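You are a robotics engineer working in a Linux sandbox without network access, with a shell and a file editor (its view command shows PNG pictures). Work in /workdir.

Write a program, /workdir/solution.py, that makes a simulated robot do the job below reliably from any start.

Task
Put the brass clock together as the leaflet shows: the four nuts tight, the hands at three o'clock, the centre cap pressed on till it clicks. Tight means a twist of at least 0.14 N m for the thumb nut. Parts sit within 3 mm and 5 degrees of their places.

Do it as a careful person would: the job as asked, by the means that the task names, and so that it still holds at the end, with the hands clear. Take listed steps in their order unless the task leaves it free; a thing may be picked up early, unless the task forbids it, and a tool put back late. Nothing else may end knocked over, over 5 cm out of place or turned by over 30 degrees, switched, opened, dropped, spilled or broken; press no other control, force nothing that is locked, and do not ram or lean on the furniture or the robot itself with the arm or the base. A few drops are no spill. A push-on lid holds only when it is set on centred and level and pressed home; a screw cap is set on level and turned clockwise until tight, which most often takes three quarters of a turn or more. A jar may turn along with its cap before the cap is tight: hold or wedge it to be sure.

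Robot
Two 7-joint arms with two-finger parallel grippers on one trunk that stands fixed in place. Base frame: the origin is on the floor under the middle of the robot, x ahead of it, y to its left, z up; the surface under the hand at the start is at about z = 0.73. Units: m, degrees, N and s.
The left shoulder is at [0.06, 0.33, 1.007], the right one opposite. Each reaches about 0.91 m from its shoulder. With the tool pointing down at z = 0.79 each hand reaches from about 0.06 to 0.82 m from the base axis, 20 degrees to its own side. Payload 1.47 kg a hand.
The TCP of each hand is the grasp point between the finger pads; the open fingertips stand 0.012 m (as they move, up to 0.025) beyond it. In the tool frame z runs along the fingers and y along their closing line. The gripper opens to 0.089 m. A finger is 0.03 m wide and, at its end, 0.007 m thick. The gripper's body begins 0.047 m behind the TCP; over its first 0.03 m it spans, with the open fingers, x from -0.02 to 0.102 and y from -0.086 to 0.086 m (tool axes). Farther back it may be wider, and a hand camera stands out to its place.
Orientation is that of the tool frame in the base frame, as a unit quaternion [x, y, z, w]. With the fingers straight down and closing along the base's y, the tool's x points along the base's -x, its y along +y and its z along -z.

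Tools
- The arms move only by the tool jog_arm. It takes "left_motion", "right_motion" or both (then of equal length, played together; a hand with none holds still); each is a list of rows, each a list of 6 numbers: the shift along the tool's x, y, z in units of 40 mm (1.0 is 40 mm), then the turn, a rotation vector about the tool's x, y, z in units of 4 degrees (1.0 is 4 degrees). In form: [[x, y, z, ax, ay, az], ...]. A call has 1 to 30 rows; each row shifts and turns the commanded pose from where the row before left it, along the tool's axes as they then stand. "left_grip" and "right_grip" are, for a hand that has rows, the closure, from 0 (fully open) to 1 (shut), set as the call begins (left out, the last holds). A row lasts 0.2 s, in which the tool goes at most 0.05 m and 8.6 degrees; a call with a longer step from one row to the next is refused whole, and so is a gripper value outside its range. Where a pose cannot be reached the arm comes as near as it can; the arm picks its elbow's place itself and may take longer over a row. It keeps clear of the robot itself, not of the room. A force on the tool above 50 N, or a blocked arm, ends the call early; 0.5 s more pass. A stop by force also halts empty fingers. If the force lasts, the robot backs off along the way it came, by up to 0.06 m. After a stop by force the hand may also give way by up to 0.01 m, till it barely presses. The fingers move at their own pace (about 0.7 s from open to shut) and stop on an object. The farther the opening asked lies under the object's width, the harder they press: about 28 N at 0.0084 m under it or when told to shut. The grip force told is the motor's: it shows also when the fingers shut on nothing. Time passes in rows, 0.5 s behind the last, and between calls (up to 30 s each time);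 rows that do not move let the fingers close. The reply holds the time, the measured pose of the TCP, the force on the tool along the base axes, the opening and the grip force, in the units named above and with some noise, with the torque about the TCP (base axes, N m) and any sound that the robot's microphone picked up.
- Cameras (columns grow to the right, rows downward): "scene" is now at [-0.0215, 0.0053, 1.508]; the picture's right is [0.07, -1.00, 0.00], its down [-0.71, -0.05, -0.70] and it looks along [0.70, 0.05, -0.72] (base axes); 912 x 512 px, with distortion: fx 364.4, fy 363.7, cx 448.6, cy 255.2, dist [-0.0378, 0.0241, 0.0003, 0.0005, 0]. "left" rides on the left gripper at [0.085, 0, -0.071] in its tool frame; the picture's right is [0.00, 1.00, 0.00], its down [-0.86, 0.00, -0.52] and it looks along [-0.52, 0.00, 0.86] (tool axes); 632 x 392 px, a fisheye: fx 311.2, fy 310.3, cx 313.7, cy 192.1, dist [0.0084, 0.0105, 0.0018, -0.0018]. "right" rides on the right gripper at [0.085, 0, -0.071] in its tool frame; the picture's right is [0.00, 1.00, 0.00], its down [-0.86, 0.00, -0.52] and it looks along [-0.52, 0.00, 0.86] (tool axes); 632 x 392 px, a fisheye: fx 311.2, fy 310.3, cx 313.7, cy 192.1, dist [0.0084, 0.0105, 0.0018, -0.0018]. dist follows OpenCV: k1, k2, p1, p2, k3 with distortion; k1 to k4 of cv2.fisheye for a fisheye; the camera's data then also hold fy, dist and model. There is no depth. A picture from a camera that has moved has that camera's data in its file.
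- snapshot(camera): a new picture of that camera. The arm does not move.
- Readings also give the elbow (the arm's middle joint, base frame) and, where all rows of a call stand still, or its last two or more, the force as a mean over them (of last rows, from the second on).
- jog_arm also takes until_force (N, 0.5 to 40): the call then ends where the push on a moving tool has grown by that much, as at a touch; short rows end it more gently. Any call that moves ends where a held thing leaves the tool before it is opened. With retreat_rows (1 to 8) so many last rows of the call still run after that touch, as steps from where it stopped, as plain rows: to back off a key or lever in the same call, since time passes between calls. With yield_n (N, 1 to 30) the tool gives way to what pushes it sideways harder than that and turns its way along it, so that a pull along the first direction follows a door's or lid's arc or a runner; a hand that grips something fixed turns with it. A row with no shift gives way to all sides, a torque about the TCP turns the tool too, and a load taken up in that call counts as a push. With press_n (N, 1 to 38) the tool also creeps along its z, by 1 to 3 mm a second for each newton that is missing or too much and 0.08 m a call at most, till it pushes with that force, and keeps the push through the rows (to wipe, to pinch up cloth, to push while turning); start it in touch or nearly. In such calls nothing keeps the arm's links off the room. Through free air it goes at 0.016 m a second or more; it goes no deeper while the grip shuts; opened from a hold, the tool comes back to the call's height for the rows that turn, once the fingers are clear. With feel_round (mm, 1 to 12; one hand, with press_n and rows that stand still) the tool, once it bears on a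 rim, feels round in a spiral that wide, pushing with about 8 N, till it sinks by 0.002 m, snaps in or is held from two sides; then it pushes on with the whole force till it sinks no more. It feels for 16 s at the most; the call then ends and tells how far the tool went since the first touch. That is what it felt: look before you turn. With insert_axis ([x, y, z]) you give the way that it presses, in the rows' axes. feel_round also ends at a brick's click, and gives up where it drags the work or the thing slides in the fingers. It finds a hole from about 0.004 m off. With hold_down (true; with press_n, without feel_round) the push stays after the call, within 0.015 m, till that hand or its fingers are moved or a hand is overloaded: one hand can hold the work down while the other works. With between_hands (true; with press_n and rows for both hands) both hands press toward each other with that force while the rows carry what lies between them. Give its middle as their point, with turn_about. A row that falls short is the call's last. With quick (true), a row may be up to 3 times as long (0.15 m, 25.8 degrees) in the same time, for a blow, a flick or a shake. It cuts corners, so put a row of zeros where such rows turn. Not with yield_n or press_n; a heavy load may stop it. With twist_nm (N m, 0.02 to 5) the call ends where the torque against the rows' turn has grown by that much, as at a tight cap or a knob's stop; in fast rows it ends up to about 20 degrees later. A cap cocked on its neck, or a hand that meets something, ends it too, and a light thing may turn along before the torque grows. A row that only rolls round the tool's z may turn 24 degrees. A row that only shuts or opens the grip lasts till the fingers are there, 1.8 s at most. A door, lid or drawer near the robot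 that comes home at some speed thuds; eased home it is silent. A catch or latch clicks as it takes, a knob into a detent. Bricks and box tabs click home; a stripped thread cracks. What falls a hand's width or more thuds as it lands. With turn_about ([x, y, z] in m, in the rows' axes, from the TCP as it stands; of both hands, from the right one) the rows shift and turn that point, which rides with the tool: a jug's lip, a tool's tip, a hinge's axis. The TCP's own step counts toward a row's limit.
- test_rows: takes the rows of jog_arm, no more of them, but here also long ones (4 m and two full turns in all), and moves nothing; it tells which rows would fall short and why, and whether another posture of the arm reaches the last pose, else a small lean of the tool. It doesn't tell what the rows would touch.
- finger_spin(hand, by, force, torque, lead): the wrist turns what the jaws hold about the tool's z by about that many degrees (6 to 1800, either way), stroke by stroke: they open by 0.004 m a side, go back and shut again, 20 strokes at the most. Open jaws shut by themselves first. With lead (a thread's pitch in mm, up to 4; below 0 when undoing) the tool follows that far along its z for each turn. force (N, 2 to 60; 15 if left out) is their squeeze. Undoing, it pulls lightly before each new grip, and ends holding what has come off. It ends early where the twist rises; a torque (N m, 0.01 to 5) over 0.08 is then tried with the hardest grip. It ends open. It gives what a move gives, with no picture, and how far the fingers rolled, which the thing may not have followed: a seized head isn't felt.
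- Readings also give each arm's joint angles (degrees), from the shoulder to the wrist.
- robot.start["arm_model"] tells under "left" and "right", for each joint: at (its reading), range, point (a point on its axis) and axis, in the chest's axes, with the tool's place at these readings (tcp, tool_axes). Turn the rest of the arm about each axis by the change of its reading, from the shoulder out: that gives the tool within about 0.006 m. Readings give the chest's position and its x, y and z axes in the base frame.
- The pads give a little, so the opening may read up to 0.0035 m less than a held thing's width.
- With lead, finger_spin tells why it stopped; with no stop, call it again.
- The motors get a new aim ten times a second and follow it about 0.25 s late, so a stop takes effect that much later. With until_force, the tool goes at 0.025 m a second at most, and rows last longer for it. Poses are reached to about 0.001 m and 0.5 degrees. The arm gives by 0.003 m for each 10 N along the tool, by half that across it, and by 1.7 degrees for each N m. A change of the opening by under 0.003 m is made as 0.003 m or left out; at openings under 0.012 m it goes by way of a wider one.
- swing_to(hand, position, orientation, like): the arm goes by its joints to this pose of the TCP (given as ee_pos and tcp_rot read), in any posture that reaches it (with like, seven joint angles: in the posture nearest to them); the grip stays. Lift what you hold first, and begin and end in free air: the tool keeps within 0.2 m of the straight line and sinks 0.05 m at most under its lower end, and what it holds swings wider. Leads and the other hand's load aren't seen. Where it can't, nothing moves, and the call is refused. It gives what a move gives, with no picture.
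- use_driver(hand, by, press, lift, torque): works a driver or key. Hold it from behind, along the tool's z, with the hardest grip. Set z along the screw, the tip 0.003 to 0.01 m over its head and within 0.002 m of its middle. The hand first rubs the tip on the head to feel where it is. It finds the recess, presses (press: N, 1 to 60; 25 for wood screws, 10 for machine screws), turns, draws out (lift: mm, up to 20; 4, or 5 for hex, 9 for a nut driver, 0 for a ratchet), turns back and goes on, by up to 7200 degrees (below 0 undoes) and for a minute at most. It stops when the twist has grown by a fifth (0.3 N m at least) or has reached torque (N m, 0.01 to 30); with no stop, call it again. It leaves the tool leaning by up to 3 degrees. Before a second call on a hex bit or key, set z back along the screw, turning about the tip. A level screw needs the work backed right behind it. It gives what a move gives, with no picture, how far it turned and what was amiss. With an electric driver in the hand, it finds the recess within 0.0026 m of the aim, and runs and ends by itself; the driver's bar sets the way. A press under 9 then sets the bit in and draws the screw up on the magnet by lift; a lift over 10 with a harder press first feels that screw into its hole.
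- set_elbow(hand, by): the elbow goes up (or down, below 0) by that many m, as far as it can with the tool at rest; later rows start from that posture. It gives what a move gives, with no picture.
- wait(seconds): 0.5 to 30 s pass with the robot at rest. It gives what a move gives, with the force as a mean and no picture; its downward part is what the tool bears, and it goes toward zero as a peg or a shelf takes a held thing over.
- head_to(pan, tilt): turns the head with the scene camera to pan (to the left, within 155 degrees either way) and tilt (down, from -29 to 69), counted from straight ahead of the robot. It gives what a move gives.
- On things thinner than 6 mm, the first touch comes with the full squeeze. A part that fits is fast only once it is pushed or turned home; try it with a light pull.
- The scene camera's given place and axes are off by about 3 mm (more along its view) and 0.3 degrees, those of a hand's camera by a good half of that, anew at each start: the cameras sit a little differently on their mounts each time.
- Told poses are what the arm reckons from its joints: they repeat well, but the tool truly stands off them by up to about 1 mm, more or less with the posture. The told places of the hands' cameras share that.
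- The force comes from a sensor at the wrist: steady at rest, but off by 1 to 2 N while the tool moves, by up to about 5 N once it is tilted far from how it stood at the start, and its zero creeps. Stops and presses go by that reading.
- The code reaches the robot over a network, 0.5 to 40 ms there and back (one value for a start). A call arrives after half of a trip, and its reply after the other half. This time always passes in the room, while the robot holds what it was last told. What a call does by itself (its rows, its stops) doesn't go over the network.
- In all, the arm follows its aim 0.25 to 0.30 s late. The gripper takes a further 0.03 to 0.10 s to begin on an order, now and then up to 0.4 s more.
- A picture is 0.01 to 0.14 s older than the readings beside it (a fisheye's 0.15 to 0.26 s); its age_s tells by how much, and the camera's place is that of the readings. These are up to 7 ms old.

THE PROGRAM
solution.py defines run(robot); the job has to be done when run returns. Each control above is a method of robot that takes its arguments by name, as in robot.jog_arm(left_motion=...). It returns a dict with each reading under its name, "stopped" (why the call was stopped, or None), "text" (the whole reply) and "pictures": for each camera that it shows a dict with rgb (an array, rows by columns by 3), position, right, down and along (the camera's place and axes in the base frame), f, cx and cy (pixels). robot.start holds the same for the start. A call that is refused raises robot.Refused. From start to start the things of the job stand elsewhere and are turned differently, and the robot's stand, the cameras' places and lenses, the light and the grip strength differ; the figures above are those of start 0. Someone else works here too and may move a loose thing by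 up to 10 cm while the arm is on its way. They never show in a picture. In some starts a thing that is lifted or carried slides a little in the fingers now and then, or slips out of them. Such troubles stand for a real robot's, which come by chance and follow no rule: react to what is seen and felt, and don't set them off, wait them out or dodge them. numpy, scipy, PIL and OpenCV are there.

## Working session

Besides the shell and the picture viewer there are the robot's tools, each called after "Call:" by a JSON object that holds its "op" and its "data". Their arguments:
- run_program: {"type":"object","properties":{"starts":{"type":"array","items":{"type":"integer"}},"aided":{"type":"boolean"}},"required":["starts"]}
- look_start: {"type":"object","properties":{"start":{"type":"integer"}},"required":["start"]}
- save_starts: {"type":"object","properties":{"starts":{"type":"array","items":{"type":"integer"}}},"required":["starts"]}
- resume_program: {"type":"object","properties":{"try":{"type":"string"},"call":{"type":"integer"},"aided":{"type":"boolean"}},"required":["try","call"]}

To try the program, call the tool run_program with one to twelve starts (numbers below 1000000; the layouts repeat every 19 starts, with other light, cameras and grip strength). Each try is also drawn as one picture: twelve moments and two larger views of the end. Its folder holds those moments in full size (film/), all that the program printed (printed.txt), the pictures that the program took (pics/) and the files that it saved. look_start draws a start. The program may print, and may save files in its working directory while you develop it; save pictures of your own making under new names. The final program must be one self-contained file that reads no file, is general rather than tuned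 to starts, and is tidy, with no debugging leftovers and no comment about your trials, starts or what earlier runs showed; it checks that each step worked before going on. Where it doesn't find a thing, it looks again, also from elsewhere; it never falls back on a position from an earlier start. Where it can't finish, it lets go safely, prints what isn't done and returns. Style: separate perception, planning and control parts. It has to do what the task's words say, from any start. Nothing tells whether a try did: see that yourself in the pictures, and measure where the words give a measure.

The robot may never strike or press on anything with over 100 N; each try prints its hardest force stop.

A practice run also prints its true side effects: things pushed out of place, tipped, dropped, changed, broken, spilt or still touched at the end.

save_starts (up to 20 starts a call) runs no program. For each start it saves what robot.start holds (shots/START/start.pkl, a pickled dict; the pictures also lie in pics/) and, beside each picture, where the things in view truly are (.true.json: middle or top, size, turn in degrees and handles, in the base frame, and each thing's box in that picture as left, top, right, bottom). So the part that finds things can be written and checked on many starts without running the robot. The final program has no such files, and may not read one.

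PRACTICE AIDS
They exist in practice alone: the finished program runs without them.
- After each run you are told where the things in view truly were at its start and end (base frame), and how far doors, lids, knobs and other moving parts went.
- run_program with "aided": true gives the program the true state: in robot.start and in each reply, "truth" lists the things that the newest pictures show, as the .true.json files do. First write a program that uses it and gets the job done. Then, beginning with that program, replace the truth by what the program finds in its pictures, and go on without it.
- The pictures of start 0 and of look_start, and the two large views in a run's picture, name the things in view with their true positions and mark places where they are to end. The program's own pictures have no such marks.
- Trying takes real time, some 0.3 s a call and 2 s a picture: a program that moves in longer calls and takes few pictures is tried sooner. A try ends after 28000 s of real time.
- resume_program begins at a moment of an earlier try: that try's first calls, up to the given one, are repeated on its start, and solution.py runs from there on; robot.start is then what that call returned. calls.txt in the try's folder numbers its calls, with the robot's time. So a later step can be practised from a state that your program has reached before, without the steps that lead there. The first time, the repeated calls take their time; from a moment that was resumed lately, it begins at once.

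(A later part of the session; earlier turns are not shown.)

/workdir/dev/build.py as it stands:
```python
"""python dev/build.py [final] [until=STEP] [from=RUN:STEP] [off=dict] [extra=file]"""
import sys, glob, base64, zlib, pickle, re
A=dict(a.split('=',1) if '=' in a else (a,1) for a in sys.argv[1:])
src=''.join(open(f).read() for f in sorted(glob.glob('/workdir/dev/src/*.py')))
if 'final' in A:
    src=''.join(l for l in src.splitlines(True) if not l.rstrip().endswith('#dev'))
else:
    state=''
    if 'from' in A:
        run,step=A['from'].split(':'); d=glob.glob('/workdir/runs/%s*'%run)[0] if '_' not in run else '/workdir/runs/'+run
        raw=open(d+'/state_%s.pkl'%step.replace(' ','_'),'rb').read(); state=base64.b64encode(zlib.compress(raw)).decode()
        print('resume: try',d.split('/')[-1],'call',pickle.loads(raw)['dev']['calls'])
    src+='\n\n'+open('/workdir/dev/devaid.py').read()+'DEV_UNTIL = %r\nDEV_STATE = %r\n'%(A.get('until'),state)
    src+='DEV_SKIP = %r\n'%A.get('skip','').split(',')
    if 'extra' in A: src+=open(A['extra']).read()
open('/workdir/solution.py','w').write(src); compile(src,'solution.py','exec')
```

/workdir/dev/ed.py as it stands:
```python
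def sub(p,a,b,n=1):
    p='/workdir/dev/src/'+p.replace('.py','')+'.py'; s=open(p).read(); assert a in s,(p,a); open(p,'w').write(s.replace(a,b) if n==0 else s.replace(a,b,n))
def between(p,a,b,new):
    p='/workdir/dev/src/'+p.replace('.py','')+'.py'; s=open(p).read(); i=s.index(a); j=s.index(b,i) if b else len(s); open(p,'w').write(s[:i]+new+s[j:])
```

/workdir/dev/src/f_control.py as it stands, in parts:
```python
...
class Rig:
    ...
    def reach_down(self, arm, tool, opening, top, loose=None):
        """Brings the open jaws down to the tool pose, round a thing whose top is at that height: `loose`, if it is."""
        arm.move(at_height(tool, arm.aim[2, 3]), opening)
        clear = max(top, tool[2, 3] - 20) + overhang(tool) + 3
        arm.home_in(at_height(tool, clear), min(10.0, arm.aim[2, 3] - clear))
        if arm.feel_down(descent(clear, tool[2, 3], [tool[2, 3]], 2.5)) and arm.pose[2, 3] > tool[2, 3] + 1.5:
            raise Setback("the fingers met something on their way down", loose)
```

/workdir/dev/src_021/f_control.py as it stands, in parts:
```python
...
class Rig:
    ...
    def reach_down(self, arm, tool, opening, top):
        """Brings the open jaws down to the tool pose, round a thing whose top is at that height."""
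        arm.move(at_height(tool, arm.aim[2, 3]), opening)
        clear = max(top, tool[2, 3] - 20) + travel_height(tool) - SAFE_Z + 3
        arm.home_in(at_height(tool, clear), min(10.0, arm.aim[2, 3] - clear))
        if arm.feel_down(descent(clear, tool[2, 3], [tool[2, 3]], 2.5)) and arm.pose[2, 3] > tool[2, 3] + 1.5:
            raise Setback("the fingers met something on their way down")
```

```bash
cd /workdir; cat dev/src/a_geometry.py dev/src/c_kit.py
```

```text
"""Assembles the brass skeleton clock.

Lengths are in mm and angles in degrees, save where the robot is spoken to.
A pose is a 4 x 4 matrix.  The file has these parts: geometry, models of the
kit and the gripper, perception, planning, control, and the job itself.
"""
import re
from collections import Counter
from contextlib import suppress
from copy import copy
from dataclasses import dataclass, field, replace
from functools import cached_property, partial
from itertools import islice, product

import cv2
import numpy as np
from scipy import fft
from scipy.ndimage import minimum_filter
from scipy.optimize import least_squares
from scipy.spatial import cKDTree
from scipy.spatial.transform import Rotation


# =============================================================================
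# Geometry
# =============================================================================

UP = np.array([0.0, 0.0, 1.0])


def frame(axes, origin):
    pose = np.eye(4)
    pose[:3, :3], pose[:3, 3] = axes, origin
    return pose


def turn(vector):
    """The rotation matrix of a rotation vector in degrees."""
    return Rotation.from_rotvec(np.radians(vector)).as_matrix()


def turn_vector(axes):
    return np.degrees(Rotation.from_matrix(axes[:3, :3]).as_rotvec())


def upright(x, y, z, yaw=0.0):
    return frame(turn([0, 0, yaw]), [x, y, z])


def shifted(pose, by):
    return frame(pose[:3, :3], pose[:3, 3] + by)


def at_height(pose, z):
    return shifted(pose, UP * (z - pose[2, 3]))


def nudged(pose, step, about):
    """The pose after a shift and turn (six numbers) in the frame `about`."""
    return about @ frame(turn(step[3:]), step[:3]) @ inverse(about) @ pose


def squared_up(pose):
    """The pose without the skew that rounding leaves in its axes."""
    return frame(Rotation.from_matrix(pose[:3, :3]).as_matrix(), pose[:3, 3])


def inverse(pose):
    return frame(pose[:3, :3].T, -pose[:3, :3].T @ pose[:3, 3])


def apply(pose, points):
    return np.asarray(points, float) @ pose[:3, :3].T + pose[:3, 3]


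def yaw_of(pose):
    return float(np.degrees(np.arctan2(pose[1, 0] - pose[0, 1], pose[0, 0] + pose[1, 1])))


def tilt_of(pose):
    return float(np.degrees(np.arccos(np.clip(pose[2, 2], -1, 1))))


def heading(angle):
    return np.array([np.cos(np.radians(angle)), np.sin(np.radians(angle)), 0.0])


def bearing(vector):
    return float(np.degrees(np.arctan2(vector[1], vector[0])))


def wrap(angle):
    return (angle + 180.0) % 360.0 - 180.0


def norm(vectors):
    return np.linalg.norm(vectors, axis=-1)


def gap(a, b):
    """The level distance between two poses."""
    return float(norm(a[:2, 3] - b[:2, 3]))


# Flat figures, as functions that give the signed distance from their outline.

def disc(x, y, radius):
    return lambda p: np.hypot(p[..., 0] - x, p[..., 1] - y) - radius


def ring(inner, outer):
    return lambda p: np.abs(np.hypot(p[..., 0], p[..., 1]) - (inner + outer) / 2) - (outer - inner) / 2


def oblong(x, y, half_x, half_y, corner=0.0):
    def distance(p):
        q = np.abs(p[..., :2] - [x, y]) - [half_x - corner, half_y - corner]
        return norm(np.maximum(q, 0)) + np.minimum(q.max(-1), 0) - corner
    return distance


def bar(start, end, width):
    start, span = np.array(start, float), np.subtract(end, start)

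    def distance(p):
        q = p[..., :2] - start
        return norm(q - np.clip(q @ span / (span @ span), 0, 1)[..., None] * span) - width / 2
    return distance


def kite(x, back, front, half_width):
    def distance(p):
        return np.max([(side * (p[..., 0] - x) * half_width + (np.abs(p[..., 1]) - half_width) * length)
                       / np.hypot(length, half_width) for side, length in ((-1, back), (1, front))], axis=0)
    return distance


def union(*figures):
    return lambda p: np.min([figure(p) for figure in figures], axis=0)


def cut(figure, *holes):
    return lambda p: np.maximum(figure(p), -union(*holes)(p))


# =============================================================================
# The kit.  The clock's frame: on the back plate's face at the centre pin,
# x toward twelve o'clock.  A part's frame: under its middle.
# =============================================================================

TABLE_Z = 730.0
JAW_ROOM = 7.0                    # by this much the jaws open wider than a part
TRAY_HEIGHT, BACK_HEIGHT, STAND_HEIGHT = 14.0, 16.0, 18.0

BARREL_PIN, MEDIUM_PIN, ESCAPE_PIN, ANCHOR_PIN = (-30.9, 17.55), (12.4, -29.9), (33.6, -9.6), (42.9, 22.0)
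WHEEL_PINS = (BARREL_PIN, MEDIUM_PIN, ESCAPE_PIN, ANCHOR_PIN)
STUDS = ((62.0, 58.0), (62.0, -58.0), (-62.0, 58.0), (-62.0, -58.0))
DIAL_FEET = ((44.6, 4.0), (-15.2, 41.6), (-15.2, -41.4))
PIN_TIP, STUD_TIP, CENTRE_SHOULDER, CENTRE_TIP = 48.0, 56.0, 82.0, 90.0
THREAD_LENGTH, THREAD_PITCH = 6.4, 1.0

BACK_PLATE = Shape(
    Slab(union(oblong(0, 0, 75, 70, 10), disc(72.5, 0, 17)), 95, -6, 0, "top", 4.0),
    *(round_mark(radius, 0, *pin, kind=GOLD_LINE)
      for radius, pin in ((29.7, BARREL_PIN), (26.7, (0, 0)), (23.8, MEDIUM_PIN), (17.2, ESCAPE_PIN))),
    Rod(2.75, 0, CENTRE_SHOULDER, show="sides"), Rod(1.4, CENTRE_SHOULDER, CENTRE_TIP),
    *(Rod(2.05, 0, PIN_TIP - 3, *pin, show="sides") for pin in WHEEL_PINS),
    *(solid for stud in STUDS for solid in (Rod(2.65, 0, 47, *stud, show="sides"), Rod(2.9, 47, 53, *stud, show=""),
                                            Rod(2.1, 53, STUD_TIP, *stud, show="top"))))


def arbor(bore, *solids, bare_from):
    """A wheel on its steel tube."""
    return Shape(Rod(4.55, 0, bare_from, show=""), Rod(4.55, bare_from, 44.9), round_mark(bore, 44.9), *solids)


def numerals(z):
    """The dial's hour ticks and the strokes of its numerals."""
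    letters = {"I": [(0, 0)], "V": [(-2, 0), (2, 0)], "X": [(-2, 2), (2, -2)]}
    lines = []
    for hour, word in enumerate("XII I II III IIII V VI VII VIII IX X XI".split()):
        widths = np.array([2.45 if letter == "I" else 4.5 for letter in word])
        middles = np.cumsum(widths) - widths / 2 - widths.sum() / 2
        strokes = [stroke([50.2, 0, z], [52.6, 0, z], 2)]
        strokes += [stroke([48.1, -middle - top, z], [38.6, -middle - foot, z], 4)
                    for letter, middle in zip(word, middles) for top, foot in letters[letter]]
        lines.append(Edges.joined(strokes).placed(upright(0, 0, 0, -30 * hour)))
    return Drawing(Edges.joined(lines))


def clock_hand(blade, length):
    return Shape(Rod(6.65, 0, 7.5, show="top"), round_mark(3.2, 7.5), round_mark(3.2, 0, facing=-1),
                 Slab(blade, length + 3, 0.4, 1.8, spacing=1.5))


BARREL = arbor(2.3, Rod(29.3, 3.8, 6.5, show="outline"), Rod(24.25, 6.5, 18.8, show="top"), bare_from=18.8)
LARGE_WHEEL = arbor(3.1, Slab(ring(21.5, 26.4), 30, 23, 24.8), Rod(7, 22, 25, show=""),
                    Rod(5.8, 3, 8, show=""), bare_from=25)
MEDIUM_WHEEL = arbor(2.3, Slab(ring(18.55, 23.4), 30, 28.8, 31), Rod(7, 28.5, 31.4, show=""),
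                     Rod(6.3, 21.5, 27, show=""), bare_from=31.4)
ESCAPE_WHEEL = arbor(2.3, Slab(ring(11.8, 17.15), 22, 8.8, 12), Rod(6, 28, 33, show=""), bare_from=33)
ANCHOR = arbor(2.3, Slab(union(disc(0, 0, 6.2), disc(-12, 0, 5.75),
                               *(bar((3.2, 0), (11, 14.45 * side), 4.3) for side in (-1, 1)),
                               *(bar((11, 14.45 * side), (21.6, 19.4 * side), 4.3) for side in (-1, 1))),
                         30, 9.2, 12.2, spacing=1.5), bare_from=12.2)
HOUR_WHEEL = Shape(Rod(15.3, 3.7, 5.4, show="outline"), Rod(6.05, 0, 15.7), round_mark(3.15, 15.7),
                   round_mark(3.15, 0, facing=-1))
PILLAR = Shape(Rod(7.85, 0, 4, show="outline"), Rod(5.6, 4, 42.5, show=""), Rod(7.1, 18, 28, show="sides"),
               Rod(8, 42.5, 45.9, show="top"), round_mark(3.1, 45.9))
NUT = Shape(Rod(7, 0, 3, show=""), Rod(10.25, 3, 12.7, show="top foot"), round_mark(3.1, 12.7))
NUT.lying = Shape(Rod(7, 0, 5, show="foot"), Rod(10.45, 5, 12.7, show="top foot sides"), round_mark(3.1, 12.7),
                  round_mark(2.9, 0, facing=-1))
HOUR_HAND = clock_hand(union(bar((0, 0), (25, 0), 2.5), kite(27.2, 5, 9.8, 4.8)), 38)
MINUTE_HAND = clock_hand(bar((0, 0), (48.4, 0), 2.1), 50)
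CAP = Shape(Rod(6.9, 0, 11, show="top foot sides"), Rod(2.5, 11, 13, show=""))

PLATE_RING = Shape(Slab(ring(38.7, 49.9), 55, 0.3, 3))
FRONT_PLATE = Shape(
    Slab(cut(union(PLATE_RING.solids[0].figure, disc(0, 0, 11.05), disc(76, 0, 11.9), bar((45, 0), (76, 0), 9.5),
                   *(union(disc(x, y, 10.9), bar((0, 0), (x, y), 11.05), bar((0, 0), (x / 2, y / 2), 11.9))
                     for x, y in STUDS),
                   *(disc(*pin, 8.6) for pin in WHEEL_PINS), disc(26, -24, 10)),
             disc(0, 0, 3.4), *(disc(*stud, 3.2) for stud in STUDS), *(disc(*pin, 2.65) for pin in WHEEL_PINS),
             *(disc(*foot, 2.2) for foot in DIAL_FEET)),
         95, 0.3, 3),
    Rod(6.3, 3, 8, -16, -15, show=""))
DIAL = Shape(Slab(ring(34.8, 54.3), 60, 15.9, 17.5), numerals(17.5),
             *(Rod(2.5, 0, 15.9, *foot, show="") for foot in DIAL_FEET))

# Where the front plate's openings leave the jaws room: (radius, bearing, the pads' direction from that bearing).
PLATE_HOLDS = ((16.8, 43, 0), (23, 43, 180), (17, -137, 0), (21, -137, 180),
               (44.2, 90, 90), (44.2, 90, -90), (44.2, 182, 90), (44.2, 190, -90), (44.2, 258, -90))

WHEEL_SLOTS = ((-48.5, 87), (-48.5, 0.3), (44, 90), (44, -5), (44, -90), (-48.5, -79.5))
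PILLAR_SLOTS = tuple((28, 112.5 - 45 * i) for i in range(4))
NUT_SLOTS = tuple((-30, 112.5 - 45 * i) for i in range(4))
HAND_SLOTS = ((-6.5, -71), (-6.5, -112))


def tray(half_x, half_y, pegs):
    return Shape(Slab(oblong(0, 0, half_x, half_y), half_y + 5, -TRAY_HEIGHT, 0, "top", 5.0),
                 *(Rod(2, 0, 11, *peg, show="") for peg in pegs))


WHEEL_TRAY = tray(85, 125, WHEEL_SLOTS)
FITTINGS_TRAY = tray(55, 135, PILLAR_SLOTS + HAND_SLOTS)
STAND = Shape(Slab(oblong(0, 0, 55, 60), 65, -STAND_HEIGHT, -8, "", 5.0))


@dataclass
class Grip:
    """Where the jaws may take a part, in its frame."""
    width: float
    height: float                 # of the middle of the band that is held
    depth: float                  # of the fingers' lowest corner under that
    spots: tuple = tuple((0.0, 0.0, yaw) for yaw in range(-180, 180, 15))
    leans: tuple = (0, 6, 12, 18, 24, 30)
    deeper: tuple = ()            # more depth for the first of the leans


@dataclass(eq=False)
class Thing:
    """Something on the bench.  It rides on its carrier: a tray, the clock, an arm, or None for the table."""
    name: str
    shape: Shape
    carrier: object = None
    place: np.ndarray = None      # its pose in the carrier's frame
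    keyed: bool = False           # whether its turn about the upright matters
    grip: Grip = None
    seat: np.ndarray = None       # its pose in the finished clock
    gates: tuple = ()             # heights over the seat at which it meets a pin's end or a hole
    handle: Grip = None           # where it is led, to turn it on its pin
    leeway: float = 4.5           # how far over its seat it may seem to be, and yet count as seated
    base: float = 0.0             # the height of its frame when it stands on the table
    core: float = 0.0             # how far round its middle it hides the table
    fallen: bool = False          # whether it has fallen over and is yet to be stood up
    origin: tuple = None          # the carrier and place that it was last taken from
    girth: float = 0.0            # its width where the jaws then took it
    clarity: float = 0.0          # the support with which it was then seen in them
    misses: list = field(default_factory=list)      # where it has since been sought in vain
    reaches: list = field(default_factory=list)     # the tool poses with which it has been reached for where it fell

    @property
    def pose(self):
        return self.place if self.carrier is None else self.carrier.pose @ self.place

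    @property
    def former_pose(self):
        """Where it was last taken from."""
        return replace(self, carrier=self.origin[0], place=self.origin[1]).pose

    @property
    def flat(self):
        """Whether it is so low that it may come down upside down, and hardly look it."""
        return self.shape.top < 20

    @property
    def release_opening(self):
        """How wide the jaws open to leave it; a tall part that has fallen may have been taken under its wheel."""
        return max(self.girth or self.grip.width, 2 * self.shape.radius * (self.fallen and not self.flat)) + JAW_ROOM

    def is_held_by(self, opening):
        """Whether jaws that stand this wide can be holding it."""
        return 0.7 * self.girth < opening < self.girth + 4

    @property
    def cloud(self):
        return apply(self.pose, self.shape.cloud)

    def put(self, pose, carrier=None):
        self.carrier, self.place = carrier, squared_up(pose if carrier is None else inverse(carrier.pose) @ pose)


class Bench:
    """What is known of the things on the table."""

    def __init__(self):
        def loose(name, shape, base=0.0, **more):
            return Thing(name, shape, None, upright(0, 0, TABLE_Z + base), base=base, **more)

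        def wheel(name, shape, slot, pin, band, gates=(PIN_TIP,)):
            return Thing(name, shape, self.wheel_tray, upright(*slot, 0), False, Grip(9, *band),
                         upright(*pin, 0), gates)

        def hand(name, shape, slot, height, yaw, blade):
            return Thing(name, shape, self.fittings_tray, upright(*slot, 0), True,
                         Grip(14, 5, 3.2, ((0, 0, 0), (0, 0, 180))),
                         upright(0, 0, height, yaw), on_centre(height),
                         Grip(blade, 1.1, 1.6, ((33, 0, 0), (33, 0, 180)), (0,)))

        def on_centre(height):
            return CENTRE_TIP - height, CENTRE_SHOULDER - height

        self.wheel_tray = loose("wheel tray", WHEEL_TRAY, TRAY_HEIGHT, keyed=True, core=70)
        self.fittings_tray = loose("fittings tray", FITTINGS_TRAY, TRAY_HEIGHT, keyed=True, core=45)
        self.trays = [self.wheel_tray, self.fittings_tray]
        self.stand = loose("stand", STAND, STAND_HEIGHT, keyed=True)
        self.clock = loose("back plate", BACK_PLATE, BACK_HEIGHT, keyed=True, grip=Grip(5, 70, 12), core=42)
        self.anchor = Thing("anchor", ANCHOR, self.wheel_tray, upright(*WHEEL_SLOTS[0], 0, -90), True, Grip(9, 35, 10),
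                            upright(*ANCHOR_PIN, 0, bearing(np.subtract(ESCAPE_PIN, ANCHOR_PIN))), (PIN_TIP,),
                            Grip(9, 40, 5, leans=(0, 12)))
        self.wheels = [self.anchor,
                       wheel("escape wheel", ESCAPE_WHEEL, WHEEL_SLOTS[1], ESCAPE_PIN, (40, 5)),
                       wheel("barrel", BARREL, WHEEL_SLOTS[2], BARREL_PIN, (34, 11)),
                       wheel("large wheel", LARGE_WHEEL, WHEEL_SLOTS[3], (0, 0), (36, 8.5), on_centre(0)),
                       wheel("medium wheel", MEDIUM_WHEEL, WHEEL_SLOTS[4], MEDIUM_PIN, (39.5, 6))]
        self.pillars = [Thing(f"pillar {i + 1}", PILLAR, self.fittings_tray, upright(*PILLAR_SLOTS[i], 0), False,
                              Grip(15.4, 38, 14), upright(*stud, 0), (STUD_TIP, 49)) for i, stud in enumerate(STUDS)]
        spoke = bearing(STUDS[0])
        self.front = Thing("front plate", FRONT_PLATE, None, self.stand.pose, True,
                           Grip(11.6, 1.5, 4.5, ((*16.8 * heading(spoke)[:2], spoke),), (25, 29, 33)),
                           upright(0, 0, 46), (*on_centre(46), STUD_TIP - 46, 6, PIN_TIP - 46), leeway=1.5,
                           base=STAND_HEIGHT)
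        self.nuts = [Thing(f"nut {i + 1}", NUT, self.fittings_tray, upright(*NUT_SLOTS[i], 0), False, Grip(22, 8.3, 4),
                           upright(*stud, 49), (THREAD_LENGTH + 2, THREAD_LENGTH)) for i, stud in enumerate(STUDS)]
        rim = tuple((*43.2 * heading(at)[:2], at + side) for at in range(0, 360, 15) for side in (-90, 90))
        self.dial = loose("dial", DIAL, keyed=True,
                          grip=Grip(21.4, 16.7, 4.5, rim, (0, 6, 12, 24, 30, 36), (0, 2.5, 5.2)),
                          seat=upright(0, 0, 44.5), gates=(4.5,))
        self.hour_wheel = Thing("hour wheel", HOUR_WHEEL, self.wheel_tray, upright(*WHEEL_SLOTS[5], 0), False,
                                Grip(12, 11.5, 4.8), upright(0, 0, 49), on_centre(49))
        self.hands = [hand("hour hand", HOUR_HAND, HAND_SLOTS[0], 65, -90, 9.7),
                      hand("minute hand", MINUTE_HAND, HAND_SLOTS[1], 73, 0, 2.1)]
        self.cap = loose("cap", CAP, grip=Grip(14, 6.5, 4), seat=upright(0, 0, 81), gates=on_centre(81)[:1])
        self.parts = [*self.wheels, *self.pillars, self.front, *self.nuts, self.dial, self.hour_wheel,
                      *self.hands, self.cap]
        self.things = [*self.trays, self.clock, self.stand, *self.parts]
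        self.table = None

    def seat_of(self, part):
        return self.clock.pose @ part.seat

    def riders(self, carrier):
        return [thing for thing in self.things if thing.carrier is carrier]

    def tops(self):
        """(thing, height) of the flat tops that a part may come down on."""
        plates = [part for part in (self.front, self.dial) if part.carrier is self.clock and not part.misses]
        return [(top, round(top.pose[2, 3] + top.shape.solids[0].high)) for top in (*self.trays, self.clock, *plates)]

    def level_at(self, points, inset=0.0):
        """The height of the table under the points, or of the highest top that they lie `inset` within."""
        return np.max([np.where(top.shape.solids[0].figure(apply(inverse(top.pose), points)) < -inset, level, TABLE_Z)
                       for top, level in self.tops()], axis=0)

    def depth_of(self, shape, pose):
        """How far a shape at that pose would reach into the level under it."""
        cloud = apply(pose, shape.cloud)
        return float(np.max(self.level_at(cloud, 3.0) - cloud[:, 2]))

    def fitted(self, but=()):
        """(shape, pose) of the parts on the clock."""
        return [(part.shape, part.pose) for part in self.riders(self.clock) if part not in but]

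    def surroundings(self, thing):
        """(shape, pose) of the things that may hide a piece of this one."""
        return self.near(thing.pose[:3, 3], thing.shape.radius + 40, but=[thing, thing.carrier, self.stand])

    def near(self, point, radius, but=()):
        """(shape, pose) of the things that come within the radius of the point, seen from above."""
        return [(thing.shape, thing.pose) for thing in self.things
                if thing not in but and norm(thing.pose[:2, 3] - point[:2]) < radius + thing.shape.radius]


# -----------------------------------------------------------------------------
# The gripper, in the tool's frame
# -----------------------------------------------------------------------------

FULL_OPENING = 88.9
PAD_WIDTH = 30.0


def fingertip(opening):
    """How far the fingertips stand beyond the TCP."""
    return float(np.interp(opening, [0, 10, 16, 22, 31, 44.5, 65, 89],
                           [24.5, 25.4, 25.4, 25.2, 24.9, 23.9, 20.3, 12.5]))


def gripper_boxes(opening):
    """Boxes, as rows of lowest and highest corner, that hold the gripper."""
    inner, tip = opening / 2, fingertip(opening)
    finger = [[[-15, inner, tip - 40], [15, inner + 7, tip]],
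              [[-8, inner + 7, tip - 40], [8, inner + 13, tip - 9]],
              [[-14, inner + 3, tip - 54], [14, inner + 20, tip - 38]],
              [[-14, min(inner + 4, 22), -47], [14, inner + 20, tip - 54]],
              [[-8, inner + 20, tip - 62], [8, inner + 34, tip - 46]],
              [[-8, inner + 20, -78], [8, min(inner + 54, 87), tip - 55]]]
    mirrored = [[[x0, -y1, z0], [x1, -y0, z1]] for (x0, y0, z0), (x1, y1, z1) in finger]
    body = [[[-22, -54, -75], [26, 54, -46]], [[-58, -54, -200], [36, 54, -72]], [[-60, -60, -330], [60, 60, -200]]]
    camera = [[[60, -25, -120], [103, 25, -50]]]
    return np.array(finger + mirrored + body + camera, float)


def overhang(tool):
    """How far the gripper reaches below the TCP."""
    return -float((gripper_boxes(16) * tool[2, :3]).min(1).sum(1).min())


def lowest_point(tool):
    return tool[2, 3] - overhang(tool)


def clearance(tool, opening, points):
    """The least distance, up to 8, from the gripper to the points."""
    (low, high), local = gripper_boxes(opening).swapaxes(0, 1), apply(inverse(tool), points)
    local = local[np.all((local > low.min(0) - 8) & (local < high.max(0) + 8), axis=1), None]
    return float(norm(np.maximum(np.maximum(low - local, local - high), 0)).min(initial=8))
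```

```bash
cd /workdir; cat dev/src/d_perception.py
```

```text
# =============================================================================
# Perception
# =============================================================================

BENCH_MIDDLE, BENCH_RADIUS = np.array([700.0, 20.0]), 560.0
HOLE_CONTRAST, NUMERAL_CONTRAST = 0.1, 0.015          # the least by which these marks stand out where they are


def told_pose(picture):
    axes = Rotation.from_matrix(np.c_[picture["right"], picture["down"], picture["along"]]).as_matrix()
    return frame(axes, 1000 * np.array(picture["position"]))


class View:
    """A hand camera's picture.  `mount` is the camera's told pose on the tool; `fix` corrects it."""

    def __init__(self, picture, tool, mount, fix, opening):
        self.tool, self.told, self.fix, self.opening = tool, tool @ mount, fix, opening
        self.rgb, self.load = picture["rgb"], None
        self.focal = np.array([picture["f"], picture["fy"]])
        self.middle = np.array([picture["cx"], picture["cy"]])
        self.distortion = np.r_[np.array(picture["dist"])[::-1], 1.0]
        self.boxes = gripper_boxes(opening)[:12]
        self.smooth = cv2.GaussianBlur(self.rgb.astype(np.float32), (0, 0), 0.6)
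        self.smooth *= 110 / max(np.percentile(self.smooth[::4, ::4].mean(2), 75), 20)
        red, green, blue = cv2.split(np.log(self.smooth + 12))
        self.cues = cv2.merge([(red + green + blue) / 3, 1.5 * (red - green), red - blue])

    @property
    def pose(self):
        return self.told @ self.fix

    @property
    def eye(self):
        return self.pose[:3, 3]

    def shadeless(self):
        """The view with its gleams and shadows toned down."""
        view, colours = copy(self), self.smooth + 12
        view.smooth = colours * (122 / colours.mean(2, keepdims=True)) ** 0.6
        view.cues, view.load = self.cues * np.float32([0.4, 1, 1]), None
        return view

    def project(self, points):
        local = apply(inverse(self.pose), points)
        off_axis = np.maximum(norm(local[..., :2]), 1e-9)
        angle = np.arctan2(off_axis, local[..., 2])
        scale = angle * np.polyval(self.distortion, angle ** 2) / off_axis
        return local[..., :2] * scale[..., None] * self.focal + self.middle

    def shows(self, points, margin=0.8):
        """Which points lie in the picture and not behind the hand's own fingers."""
        pixels = self.project(points)
        inside = np.all((pixels > 5) & (pixels < np.array(self.rgb.shape[1::-1]) - 6), axis=-1)
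        inside &= norm(pixels - self.middle) < 325
        eye = apply(inverse(self.tool), self.eye)
        span = apply(inverse(self.tool), points) - eye
        span = np.where(np.abs(span) < 1e-6, 1e-6, span)
        for low, high in self.boxes:
            first, second = (low - margin - eye) / span, (high + margin - eye) / span
            enter, leave = np.minimum(first, second).max(-1), np.maximum(first, second).min(-1)
            inside &= (enter > leave) | (enter > 1)
        return inside


def sample(image, pixels):
    pixels = pixels.astype(np.float32)
    return cv2.remap(image, pixels[..., 0], pixels[..., 1], cv2.INTER_CUBIC, borderMode=cv2.BORDER_REPLICATE)


def visible_edges(view, shape, pose, others=()):
    """The shape's edges that the view shows, past the fingers and the other (shape, pose) pairs."""
    edges = shape.edges(apply(inverse(pose), view.eye)).placed(pose)
    edges = edges.only(view.shows(edges.points))
    if view.load is not None and view.load[0] is not shape:
        others = [*others, (view.load[0], view.tool @ view.load[1])]
    for other, other_pose in others:
        back = inverse(other_pose)
        edges = edges.only(~other.hides(apply(back, edges.points), apply(back, view.eye), 1.2))
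    return edges


@dataclass
class Matches:
    """For each model point: its edge's normal in the picture and how far along it a real edge lies."""
    pixels: np.ndarray
    normal: np.ndarray
    offset: np.ndarray
    strength: np.ndarray
    found: np.ndarray


def match_edges(view, edges, reach):
    pixels = view.project(edges.points)
    along = view.project(edges.points + 0.1 * edges.along) - pixels
    along /= np.maximum(norm(along), 1e-9)[:, None]
    normal = np.c_[along[:, 1], -along[:, 0]]
    if not len(pixels):
        return Matches(pixels, normal, np.zeros(0), np.zeros(0), np.zeros(0, bool))
    steps = np.arange(-reach - 2, reach + 2.01, 0.25)
    line = pixels[:, None] + steps[:, None] * normal[:, None]
    profile = sum(sample(view.smooth, line + side * along[:, None]) for side in (-0.9, 0, 0.9)) / 3
    change = norm(profile[:, 9:-3] - profile[:, 3:-9])
    gold = profile[..., 0] + profile[..., 1] - profile[..., 2]
    ridge = 2 * gold[:, 6:-6] - gold[:, :-12] - gold[:, 12:]
    response, steps = np.where(edges.kind[:, None] == STEP, change, edges.kind[:, None] * ridge), steps[6:-6]
    before, peak, after = response[:, :-2], response[:, 1:-1], response[:, 2:]
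    nearness = np.exp(-0.5 * (steps[1:-1] / (0.7 * reach)) ** 2)
    merit = np.where((peak >= before) & (peak > after), np.sqrt(np.maximum(peak, 0)) * nearness, 0)
    pick = np.arange(len(pixels)), merit.argmax(1)
    bend = np.minimum(before[pick] - 2 * peak[pick] + after[pick], -1e-6)
    offset = steps[1:-1][pick[1]] + 0.125 * np.clip((before[pick] - after[pick]) / bend, -1, 1)
    return Matches(pixels, normal, offset, peak[pick], (merit[pick] > 0) & (peak[pick] > 7))


@dataclass
class Fit:
    """A pose, the share of the model's visible edges that the pictures bear out, and their number."""
    pose: np.ndarray
    support: float
    count: int


def support_of(shape, pose, views, others=()):
    matches = [match_edges(view, visible_edges(view, shape, pose, others), 2.0) for view in views]
    good = np.concatenate([m.found & (np.abs(m.offset) < 0.9) for m in matches])
    return Fit(pose, float(good.sum() / max(len(good), 25)), len(good))


def edge_weights(matches, reach):
    return (matches.found * np.clip(matches.strength / 30, 0.2, 1)
            / (1 + (matches.offset / (0.6 * reach - 0.4)) ** 2) ** 2)


def refine(shape, pose, views, freedom, others=(), about=None, reaches=(4, 2.5, 1.5)):
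    """Fits the shape's edges to the views.

    `freedom` tells how far (three shifts, three turns, in the frame `about`)
    the true pose is likely to lie from the given one.
    """
    prior = squared_up(pose)
    about = prior if about is None else squared_up(about)
    step, stiffness = np.zeros(6), np.diag(1 / np.maximum(freedom, 1e-3) ** 2)
    for reach in reaches:
        pose, seen = nudged(prior, step, about), []
        probes = [nudged(prior, step + probe, about) for probe in 0.01 * np.eye(6)]
        for view in views:
            own = visible_edges(view, shape, pose, others).placed(inverse(pose))
            pixels = view.project(apply(pose, own.points))
            seen.append((view, own,
                         np.stack([view.project(apply(probe, own.points)) - pixels for probe in probes], 1) / 0.01))
        for _ in range(5):
            normal_matrix, pull = stiffness.copy(), -stiffness @ step
            for view, own, motion in seen:
                matches = match_edges(view, own.placed(nudged(prior, step, about)), reach)
                slopes, weights = np.sum(motion * matches.normal[:, None], 2), edge_weights(matches, reach) / 0.7 ** 2
                normal_matrix += slopes.T @ (weights[:, None] * slopes)
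                pull += slopes.T @ (weights * matches.offset)
            change = np.linalg.solve(normal_matrix, pull)
            step = step + change
            if np.abs(change).max() < 0.015 * reach:
                break
    return support_of(shape, nudged(prior, step, about), views, others)


def direction_map(views, centre, z, ticks):
    """The pictures' edges as they would lie on a level plane: doubled direction, strength up to 1."""
    points = np.stack(np.meshgrid(centre[0] + ticks, centre[1] + ticks, [z], indexing="ij"), -1)[:, :, 0]
    cell = ticks[1] - ticks[0]
    total, weights = np.zeros(points.shape[:2], np.complex64), np.full(points.shape[:2], 1e-9, np.float32)
    for view in views:
        distance = norm(points[::4, ::4] - view.eye)
        weight = view.shows(points[::4, ::4], 2.0) * (200 / distance) ** 4
        if not weight.any():
            continue
        blur = max(0.5, 0.5 * cell * view.focal[0] / distance.min())
        cues = sample(cv2.GaussianBlur(view.cues, (0, 0), blur), view.project(points))
        cues = cv2.GaussianBlur(cues, (0, 0), 0.7)
        slope = np.gradient(cues, axis=0) + 1j * np.gradient(cues, axis=1)
        direction = (slope * slope).sum(2)
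        weight = cv2.resize(weight.astype(np.float32), total.shape)
        total += weight * direction / (np.abs(direction) + 0.035 ** 2)
        weights += weight
    return total / weights


def search(shape, stances, views, centre, span, cell, allowed=None, layer=1.0):
    """Slides the shape over the pictures in each of the stances, which are poses about `centre`.

    Gives the best pose for each, with its score from 0 to 1; the highest first.
    """
    eye = min((view.eye for view in views), key=lambda eye: norm(eye - centre))
    radius = int(max(norm(apply(stance, shape.cloud)[:, :2]).max() for stance in stances) / cell) + 3
    half = int(span / cell) + 1
    size = cv2.getOptimalDFTSize(2 * (radius + half) + 1)
    ticks = (np.arange(size) - radius - half) * cell
    shifts = np.stack(np.meshgrid(*[ticks[radius:radius + 2 * half + 1]] * 2, [0.0], indexing="ij"), -1)[:, :, 0]
    barred = norm(shifts) > span + cell
    if allowed is not None:
        barred |= ~allowed(centre + shifts)
    if barred.all():
        return [(upright(*centre), -1.0)]
    spectra, found = {}, []
    for pose in (shifted(stance, centre) for stance in stances):
        edges = shape.edges(apply(inverse(pose), eye)).placed(pose)
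        edges = edges.only((np.abs(edges.along[:, 2]) < 0.97) & (edges.kind == STEP))
        cells = np.round((edges.points[:, :2] - centre[:2]) / cell).astype(int) + radius
        wanted = np.exp(2j * np.angle(np.cross(edges.along, eye - edges.points) @ [1, 1j, 0]))
        levels, total = layer * np.round(edges.points[:, 2] / layer), 0
        for level in np.unique(levels):
            if level not in spectra:
                spectra[level] = fft.fft2(direction_map(views, centre, level, ticks))
            stencil = np.zeros((size, size), np.complex64)
            np.add.at(stencil, tuple(cells[levels == level].T), wanted[levels == level])
            total = total + spectra[level] * np.conj(fft.fft2(stencil))
        scores = np.where(barred, -1, fft.ifft2(total).real[:2 * half + 1, :2 * half + 1] / len(levels))
        peak = np.unravel_index(scores.argmax(), scores.shape)
        found.append((shifted(pose, shifts[peak]), float(scores[peak])))
    return sorted(found, key=lambda entry: -entry[1])


def calibrate(views, thing):
    """The correction of the camera's told pose that makes several views of one level thing agree."""
    def unpack(values):
        return frame(turn(values[3:6]), values[:3]), upright(*values[6:8], thing.pose[2, 3], values[8])

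    def errors(values):
        fix, pose = unpack(values)
        misses = [values[:3] / 2.0, values[3:6] / 0.2]
        for view, own, matches in seen:
            view.fix = fix
            moved = np.sum((view.project(apply(pose, own)) - matches.pixels) * matches.normal, 1)
            misses.append((moved - matches.offset) * np.sqrt(edge_weights(matches, reach)) / 0.7)
        return np.concatenate(misses)

    poses = [refine(thing.shape, sight(thing, view, 15).pose, [view], [3, 3, 3, 0.3, 0.3, 1]).pose for view in views]
    values = np.r_[np.zeros(6), poses[0][:2, 3], yaw_of(poses[0])]
    for reach in (2, 2, 1.5, 1.5):
        seen = []
        for view, pose in zip(views, poses):
            edges = visible_edges(view, thing.shape, pose)
            seen.append((view, apply(inverse(pose), edges.points), match_edges(view, edges, reach)))
        values = least_squares(errors, values, max_nfev=6).x
        fix, pose = unpack(values)
        poses = [pose] * len(views)
        for view in views:
            view.fix = fix
    return fix, [support_of(thing.shape, pose, [view]) for view in views]


def best_turn(view, cue, pose, marks):
    """The turn of the pose about its axis that lays the marks where the cue is highest, and how it stands out."""
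    poses = [pose @ upright(0, 0, 0, yaw) for yaw in np.arange(0, 360, 0.75)]
    points = np.array([apply(turned, marks) for turned in poses])
    seen = view.shows(points)
    scores = (sample(cue, view.project(points)) * seen).sum(1) / (seen.sum(1) + 1)
    return poses[scores.argmax()], float(scores.max() - np.median(scores))


def read_dial(view, pose):
    """The dial's pose, turned till its numerals lie on the dark strokes in the picture, and how clear they are."""
    darkness = np.clip(cv2.morphologyEx(view.cues[..., 0], cv2.MORPH_BLACKHAT, np.ones((5, 5))), 0, 0.5)
    strokes = DIAL.edges(1e4 * UP)
    return best_turn(view, darkness, pose, strokes.points[strokes.kind == DARK_LINE])


def level_freedom(thing, height=0.7):
    return np.array([4, 4, height, 0, 0, 4 * thing.keyed])


def sight(thing, view, span, others=()):
    """Looks in one close view for a thing near where it is thought to be."""
    expected = thing.pose
    if thing.fallen:
        tilt = 2.0 if thing.shape is FRONT_PLATE else 0.2
        return refine(thing.shape.lying, expected, [view.shadeless()], [2, 2, 0.2, tilt, tilt, 3], others,
                      upright(*thing.shape.middle(expected)), (3, 2, 1.5))
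    unmoved = refine(thing.shape, expected, [view], level_freedom(thing, 0.3), others)
    cell = max(0.5, span / 60, thing.shape.radius / 90)
    yaws = [yaw_of(expected)]
    if thing.keyed and thing.shape is not DIAL:
        step = np.degrees(1.5 * cell / thing.shape.radius)
        yaws = yaws + np.arange(-1, 1.001, 1 / np.ceil(min(span, 60) / step)) * min(span, 60)
    pose, _ = search(thing.shape, [upright(0, 0, 0, yaw) for yaw in yaws], [view], expected[:3, 3], span, cell)[0]
    if thing.shape is DIAL:
        pose, _ = read_dial(view, refine(DIAL, pose, [view], [4, 4, 0.3, 0, 0, 0], others).pose)
    moved = refine(thing.shape, pose, [view], level_freedom(thing, 0.3), others)
    return moved if moved.support > unmoved.support + 0.05 else unmoved


def sight_turn(part, view, others):
    """Measures the turn of a part that sits on its pin."""
    fits = [refine(part.shape, part.pose @ upright(0, 0, 0, yaw), [view], [0.4, 0.4, 0.4, 0, 0, 4], others,
                   reaches=(3, 1.5))
            for yaw in sorted(range(-48, 49, 4), key=abs)]
    return max(fits, key=lambda fit: round(fit.support, 1))


def sight_in_jaws(part, view):
    """The pose of a held part, which may have slid down, swung between the pads or turned on its own axis."""
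    def fit_from(aside, sunk, swing, twist=0):
        start = nudged(expected @ upright(0, 0, 0, twist), [aside, 0, -sunk, 0, swing, 0], pads)
        return refine(part.shape, start, [view], [1.5 if wide else 0.3, 0.3, 2, 0.5, 3, part.keyed], about=pads,
                      reaches=(3, 1.5))

    def change_of(fit):
        return inverse(pads) @ fit.pose @ inverse(expected) @ pads

    def merit(fit):
        change = change_of(fit)
        return (fit.support - abs(change[0, 3]) / 40 - abs(change[2, 3]) / 200
                - norm(turn_vector(change) / [150, 150, 500]))

    pads, expected = upright(*apply(view.tool, [0, 0, 18]), bearing(view.tool[:3, 0])), view.tool @ part.place
    wide = part.shape.radius > 52
    fits = [fit_from(0, 0, 0)]
    if fits[0].support < 0.85 * part.clarity:
        fits += [fit_from(*start) for start in product((0, -4, 4) if wide else (0,), range(-3, 16, 3), (0, -8, 8))]
        if part.handle is not None:
            fits += [fit_from(0, sunk, 0, twist) for sunk in (0, 3) for twist in range(-40, 41, 5)]
    best, unmoved = max(fits, key=merit), support_of(part.shape, expected, [view])
    change = change_of(best)
    note("  hold", "%.2f" % best.support, "unmoved %.2f ref %.2f" % (unmoved.support, part.clarity), best.count, change[:3, 3], turn_vector(change))  #dev
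    slid = norm(change[:3, 3]) > 1.3 or norm(turn_vector(change)) * min(part.shape.radius + part.shape.top, 90) > 120
    return best if slid and best.support > unmoved.support + 0.1 else unmoved


def sight_on_seat(part, view, others):
    """Measures how a part sits that has been set on its pin: its height above all."""
    fits = [refine(part.shape, shifted(part.pose, rise * UP), [view], [0.3, 0.3, 3, 0, 0, 4 * part.keyed], others)
            for rise in (0, *part.gates)]
    return max(fits, key=lambda fit: fit.support + 0.1 * (fit is fits[0]))


def locate(thing, riders, views, centre, span, allowed):
    """Looks for a loose thing, at any turn, on the level of `centre` and within `span` of it."""
    cell = 3.0 if thing.shape.radius > 52 else 1.0
    by_outline = thing.keyed and thing.shape is not DIAL
    yaws = np.arange(-180, 180, np.degrees(1.7 * cell / thing.shape.radius)) if by_outline else [0.0]
    pose, score = search(thing.shape, [upright(0, 0, 0, yaw) for yaw in yaws], views, centre, span, cell, allowed)[0]
    if score <= 0:
        return Fit(pose, 0.0, 0)
    cloud = apply(pose, thing.shape.cloud)
    view = max(views, key=lambda view: view.shows(cloud).mean() / norm(view.eye - pose[:3, 3]))
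    if thing.shape is DIAL:
        pose, _ = read_dial(view, refine(DIAL, pose, [view], [4, 4, 0.3, 0, 0, 0]).pose)
    best, best_merit = None, -1.0
    for yaw in (0, 90, 180, 270) if by_outline else (0,):
        turned = pose @ upright(0, 0, 0, yaw)
        others = [(rider.shape, turned @ rider.place) for rider in riders]
        fit = refine(thing.shape, turned, [view], level_freedom(thing, 0.3), others, reaches=(6, 3, 2))
        loads = [refine(rider.shape, fit.pose @ rider.place, [view], [1.5, 1.5, 0, 0, 0, 0], reaches=(2.5,)).support
                 for rider in riders]
        merit = fit.support + sum(loads) / max(len(loads), 1)
        if merit > best_merit:
            best, best_merit = fit, merit
    return best


def refine_fallen(part, pose, views, others, reaches=(3, 2, 1.5)):
    about = pose @ upright(0, 0, part.shape.top / 2)
    return refine(part.shape.lying, pose, views, [3, 3, 3, 8, 8, 15 * part.keyed], others, about, reaches)


def locate_fallen(part, views, centre, span, allowed, others):
    """Looks for a part that lies at any tilt on the level of `centre`, within `span` of it.  Gives the likely fits."""
    by_outline, cell = part.keyed and part.shape is not DIAL, 3.0 if part.shape is DIAL else 1.5
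    tilts = part.shape.stable_tilts() if by_outline else [turn([0, tilt, 0]) for tilt in range(0, 181, 15)]
    stances = [part.shape.resting(turn(yaw * UP) @ tilt) for tilt in tilts
               for yaw in range(0, 360, 10 if by_outline or not part.flat else 20)]
    kinds, fits = Counter(), []
    for pose, score in search(part.shape.lying, stances, views, centre, span, cell, allowed, 2 * cell):
        kind = (*np.round(part.shape.middle(pose)[:2] / 25), round(tilt_of(pose) / 15))
        kinds[kind] += 1
        if kinds[kind] <= 2 and len(fits) < 30 and score > 0:
            fits.append(refine_fallen(part, pose, views, others, (5, 3, 2, 1.5)))
    return [fit for fit in fits if tilt_of(fit.pose) < 160 or part.flat]


def locate_leaning_plate(plate, views, centre, span, others):
    """Looks for the front plate by its ring, at any tilt and height, and then for its turn.  Gives the likely fits."""
    stances = [frame(turn(tilt * heading(way)), height * UP) for tilt in range(0, 61, 10)
               for way in np.linspace(0, 360, 1 + tilt // 2, endpoint=False) for height in range(2, 100, 5)]
    rings, fits = search(PLATE_RING, stances, views, np.r_[centre[:2], TABLE_Z], min(span, 90), 3.0, layer=5.0), []
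    for pose in {round(tilt_of(pose)): pose for pose, _ in reversed(rings)}.values():
        pose = refine(PLATE_RING, pose, views, [3, 3, 3, 6, 6, 0], others, reaches=(5, 3, 2)).pose
        turns = [frame(pose[:3, :3] @ turn(yaw * UP), 0) for yaw in range(0, 360, 3)]
        fits += [refine_fallen(plate, turned, views, others, (5, 3, 2, 1.5))
                 for turned, _ in search(plate.shape, turns, views, pose[:3, 3], 1, 2.0, layer=4.0)[:2]]
    return fits


def likeliest_fallen(bench, part, fits, views, others):
    """The best of the fits, once the first few have been tried again from round about."""
    def merit(fit):
        off_level = max(0.0, abs(bench.depth_of(part.shape, fit.pose) - 0.5) - 1.5)
        return fit.support * min(1.0, 2 * fit.count / most) - off_level / 30 + 0.03 * (tilt_of(fit.pose) < 8)

    most = max(1, *(fit.count for fit in fits))
    leaders = [fit.pose for fit in sorted(fits, key=merit)[-3:]]
    starts = [shifted(pose, 2.5 * heading(angle)) for pose in leaders for angle in range(0, 360, 60)]
    starts += [part.shape.turned_over(pose) for pose in leaders if part.flat]
    return max(fits + [refine_fallen(part, start, views, others) for start in starts], key=merit)


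def hole_contrast(pose, views):
    """How much darker the cap's underside would be in its middle than round it; None where no view shows that side."""
    points = apply(pose, np.r_[circle(0, 0, 0, 0.9)[0], circle(0, 0, 0, 4.2)[0]])
    contrasts, weights = [], []
    for view in views:
        facing = (pose[:3, 3] - view.eye) @ pose[:3, 2] / norm(pose[:3, 3] - view.eye)
        if facing > 0.2 and view.shows(points).all():
            light = sample(view.cues[..., 0], view.project(points)[None])[0]
            contrasts.append(np.percentile(light[14:], 25) - light[:14].min())
            weights.append(facing ** 2)
    return np.average(contrasts, weights=weights) if weights else None


def right_way_round(part, pose, views, others):
    """Tells the ends of a fallen part apart where their outlines are alike, and gives its pose by that."""
    poses = [pose, part.shape.turned_over(pose)]
    if part.shape is PILLAR and tilt_of(pose) > 60:
        # It falls away from its foot.
        return min(pose, pose @ frame(turn([0, 180, 0]), PILLAR.top * UP), key=partial(gap, part.misses[0]))
    if part.shape is CAP:
        note("  holes", *[hole_contrast(pose, views) for pose in poses])  #dev
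        return max(poses, key=lambda pose: hole_contrast(pose, views) or HOLE_CONTRAST)
    if part.shape is DIAL:
        view = max(views, key=lambda view: view.shows(apply(pose, DIAL.cloud)).mean())
        face_down, face_up = sorted(poses, key=lambda pose: (view.eye - pose[:3, 3]) @ pose[:3, 2])
        face_up, clearness = read_dial(view, face_up)
        note("  numerals", clearness)  #dev
        if clearness > NUMERAL_CONTRAST:
            return face_up
        feet = [(*foot, z) for foot in DIAL_FEET for z in (0, 3, 6, 9, 12)]
        return refine_fallen(part, best_turn(view, view.cues[..., 2], face_down, feet)[0], views, others).pose
    return pose


class TableTop:
    """The table as the views show it, by its tint."""
    CELL = 4.0

    def __init__(self, views):
        ticks = np.arange(-BENCH_RADIUS, BENCH_RADIUS, self.CELL)
        points = np.stack(np.meshgrid(BENCH_MIDDLE[0] + ticks, BENCH_MIDDLE[1] + ticks, [TABLE_Z],
                                      indexing="ij"), -1)[:, :, 0]
        middle = norm((points[..., :2] - BENCH_MIDDLE) / [170, 500]) < 1
        bare = np.zeros(middle.shape, np.uint8)
        for view in views:
            seen = view.shows(points, 3.0)
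            redness = sample(cv2.GaussianBlur(view.cues[..., 1], (0, 0), 1.5), view.project(points))
            green, wood = np.percentile(redness[seen & middle], [25, 85])
            bare |= seen & (redness < green + 0.28 * (wood - green))
        bare = cv2.morphologyEx(bare, cv2.MORPH_OPEN, np.ones((3, 3)))
        outline = max(cv2.findContours(bare, cv2.RETR_EXTERNAL, cv2.CHAIN_APPROX_SIMPLE)[0], key=cv2.contourArea)
        top = cv2.fillConvexPoly(np.zeros_like(bare), cv2.convexHull(outline), 1)
        self.maps = [cv2.distanceTransform(np.pad(area, 1), cv2.DIST_L2, 5)[1:-1, 1:-1] * self.CELL
                     for area in (top, top & bare, top & ~bare)]

    def look_up(self, which, points):
        cells = np.round((points[..., :2] - BENCH_MIDDLE + BENCH_RADIUS) / self.CELL).astype(int)
        cells = np.clip(cells, 0, len(self.maps[which]) - 1)
        return self.maps[which][cells[..., 0], cells[..., 1]]

    def from_edge(self, points):
        """How far the points lie inside the table's edge."""
        return self.look_up(0, points)

    def room(self, points):
        """How far round the points the table is bare."""
        return self.look_up(1, points)

    def cover(self, points):
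        """How far round the points the table is covered."""
        return self.look_up(2, points)


def free_places(table, sought, taken, tray=None):
    """A test for the points, on the table or on a tray, where the thing sought may stand clear of the points taken."""
    covered = cKDTree(np.concatenate([np.zeros((1, 2)), *taken]))

    def allowed(points):
        if tray is None:
            free = (table.from_edge(points) > 4) & (table.cover(points) >= sought.core)
        else:
            free = tray.shape.solids[0].figure(apply(inverse(tray.pose), points)) < 0
        free[free] = covered.query(points[free][:, :2], distance_upper_bound=8)[0] > 7
        return free
    return allowed


def landing_places(bench, part, level):
    """A test for the points on that level where a part may have come down."""
    others = [other for other in bench.parts if other is not part]
    if level > bench.clock.pose[2, 3] + 1:
        others.append(bench.clock)
    points = np.concatenate([other.cloud for other in others])
    free = free_places(bench.table, part, [points[points[:, 2] > level + 2, :2]])
    return lambda points: free(points) & (bench.level_at(points) == level)
```

```bash
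cd /workdir; python - <<'E'
exec(open('/workdir/dev/ed.py').read())
sub('f_control.py','''        """Brings the open jaws down to the tool pose, round a thing whose top is at that height: `loose`, if it is."""
''','''        """Brings the open jaws down to the tool pose, round a thing whose top is at that height.

        `loose` names that thing if it has to be found anew once the fingers have met it.
        """
''')
E
python dev/build.py final; python dev/lint.py; grep -n "dev\b\|note(" solution.py | head; cp solution.py dev/final_041.py; cp -r dev/src dev/src_041
```

```text
unknown attrs ['Refused', 'finger_spin', 'jog_arm', 'snapshot', 'swing_to', 'wait']
unused ['_', 'run']
lines 2464 long 0
```

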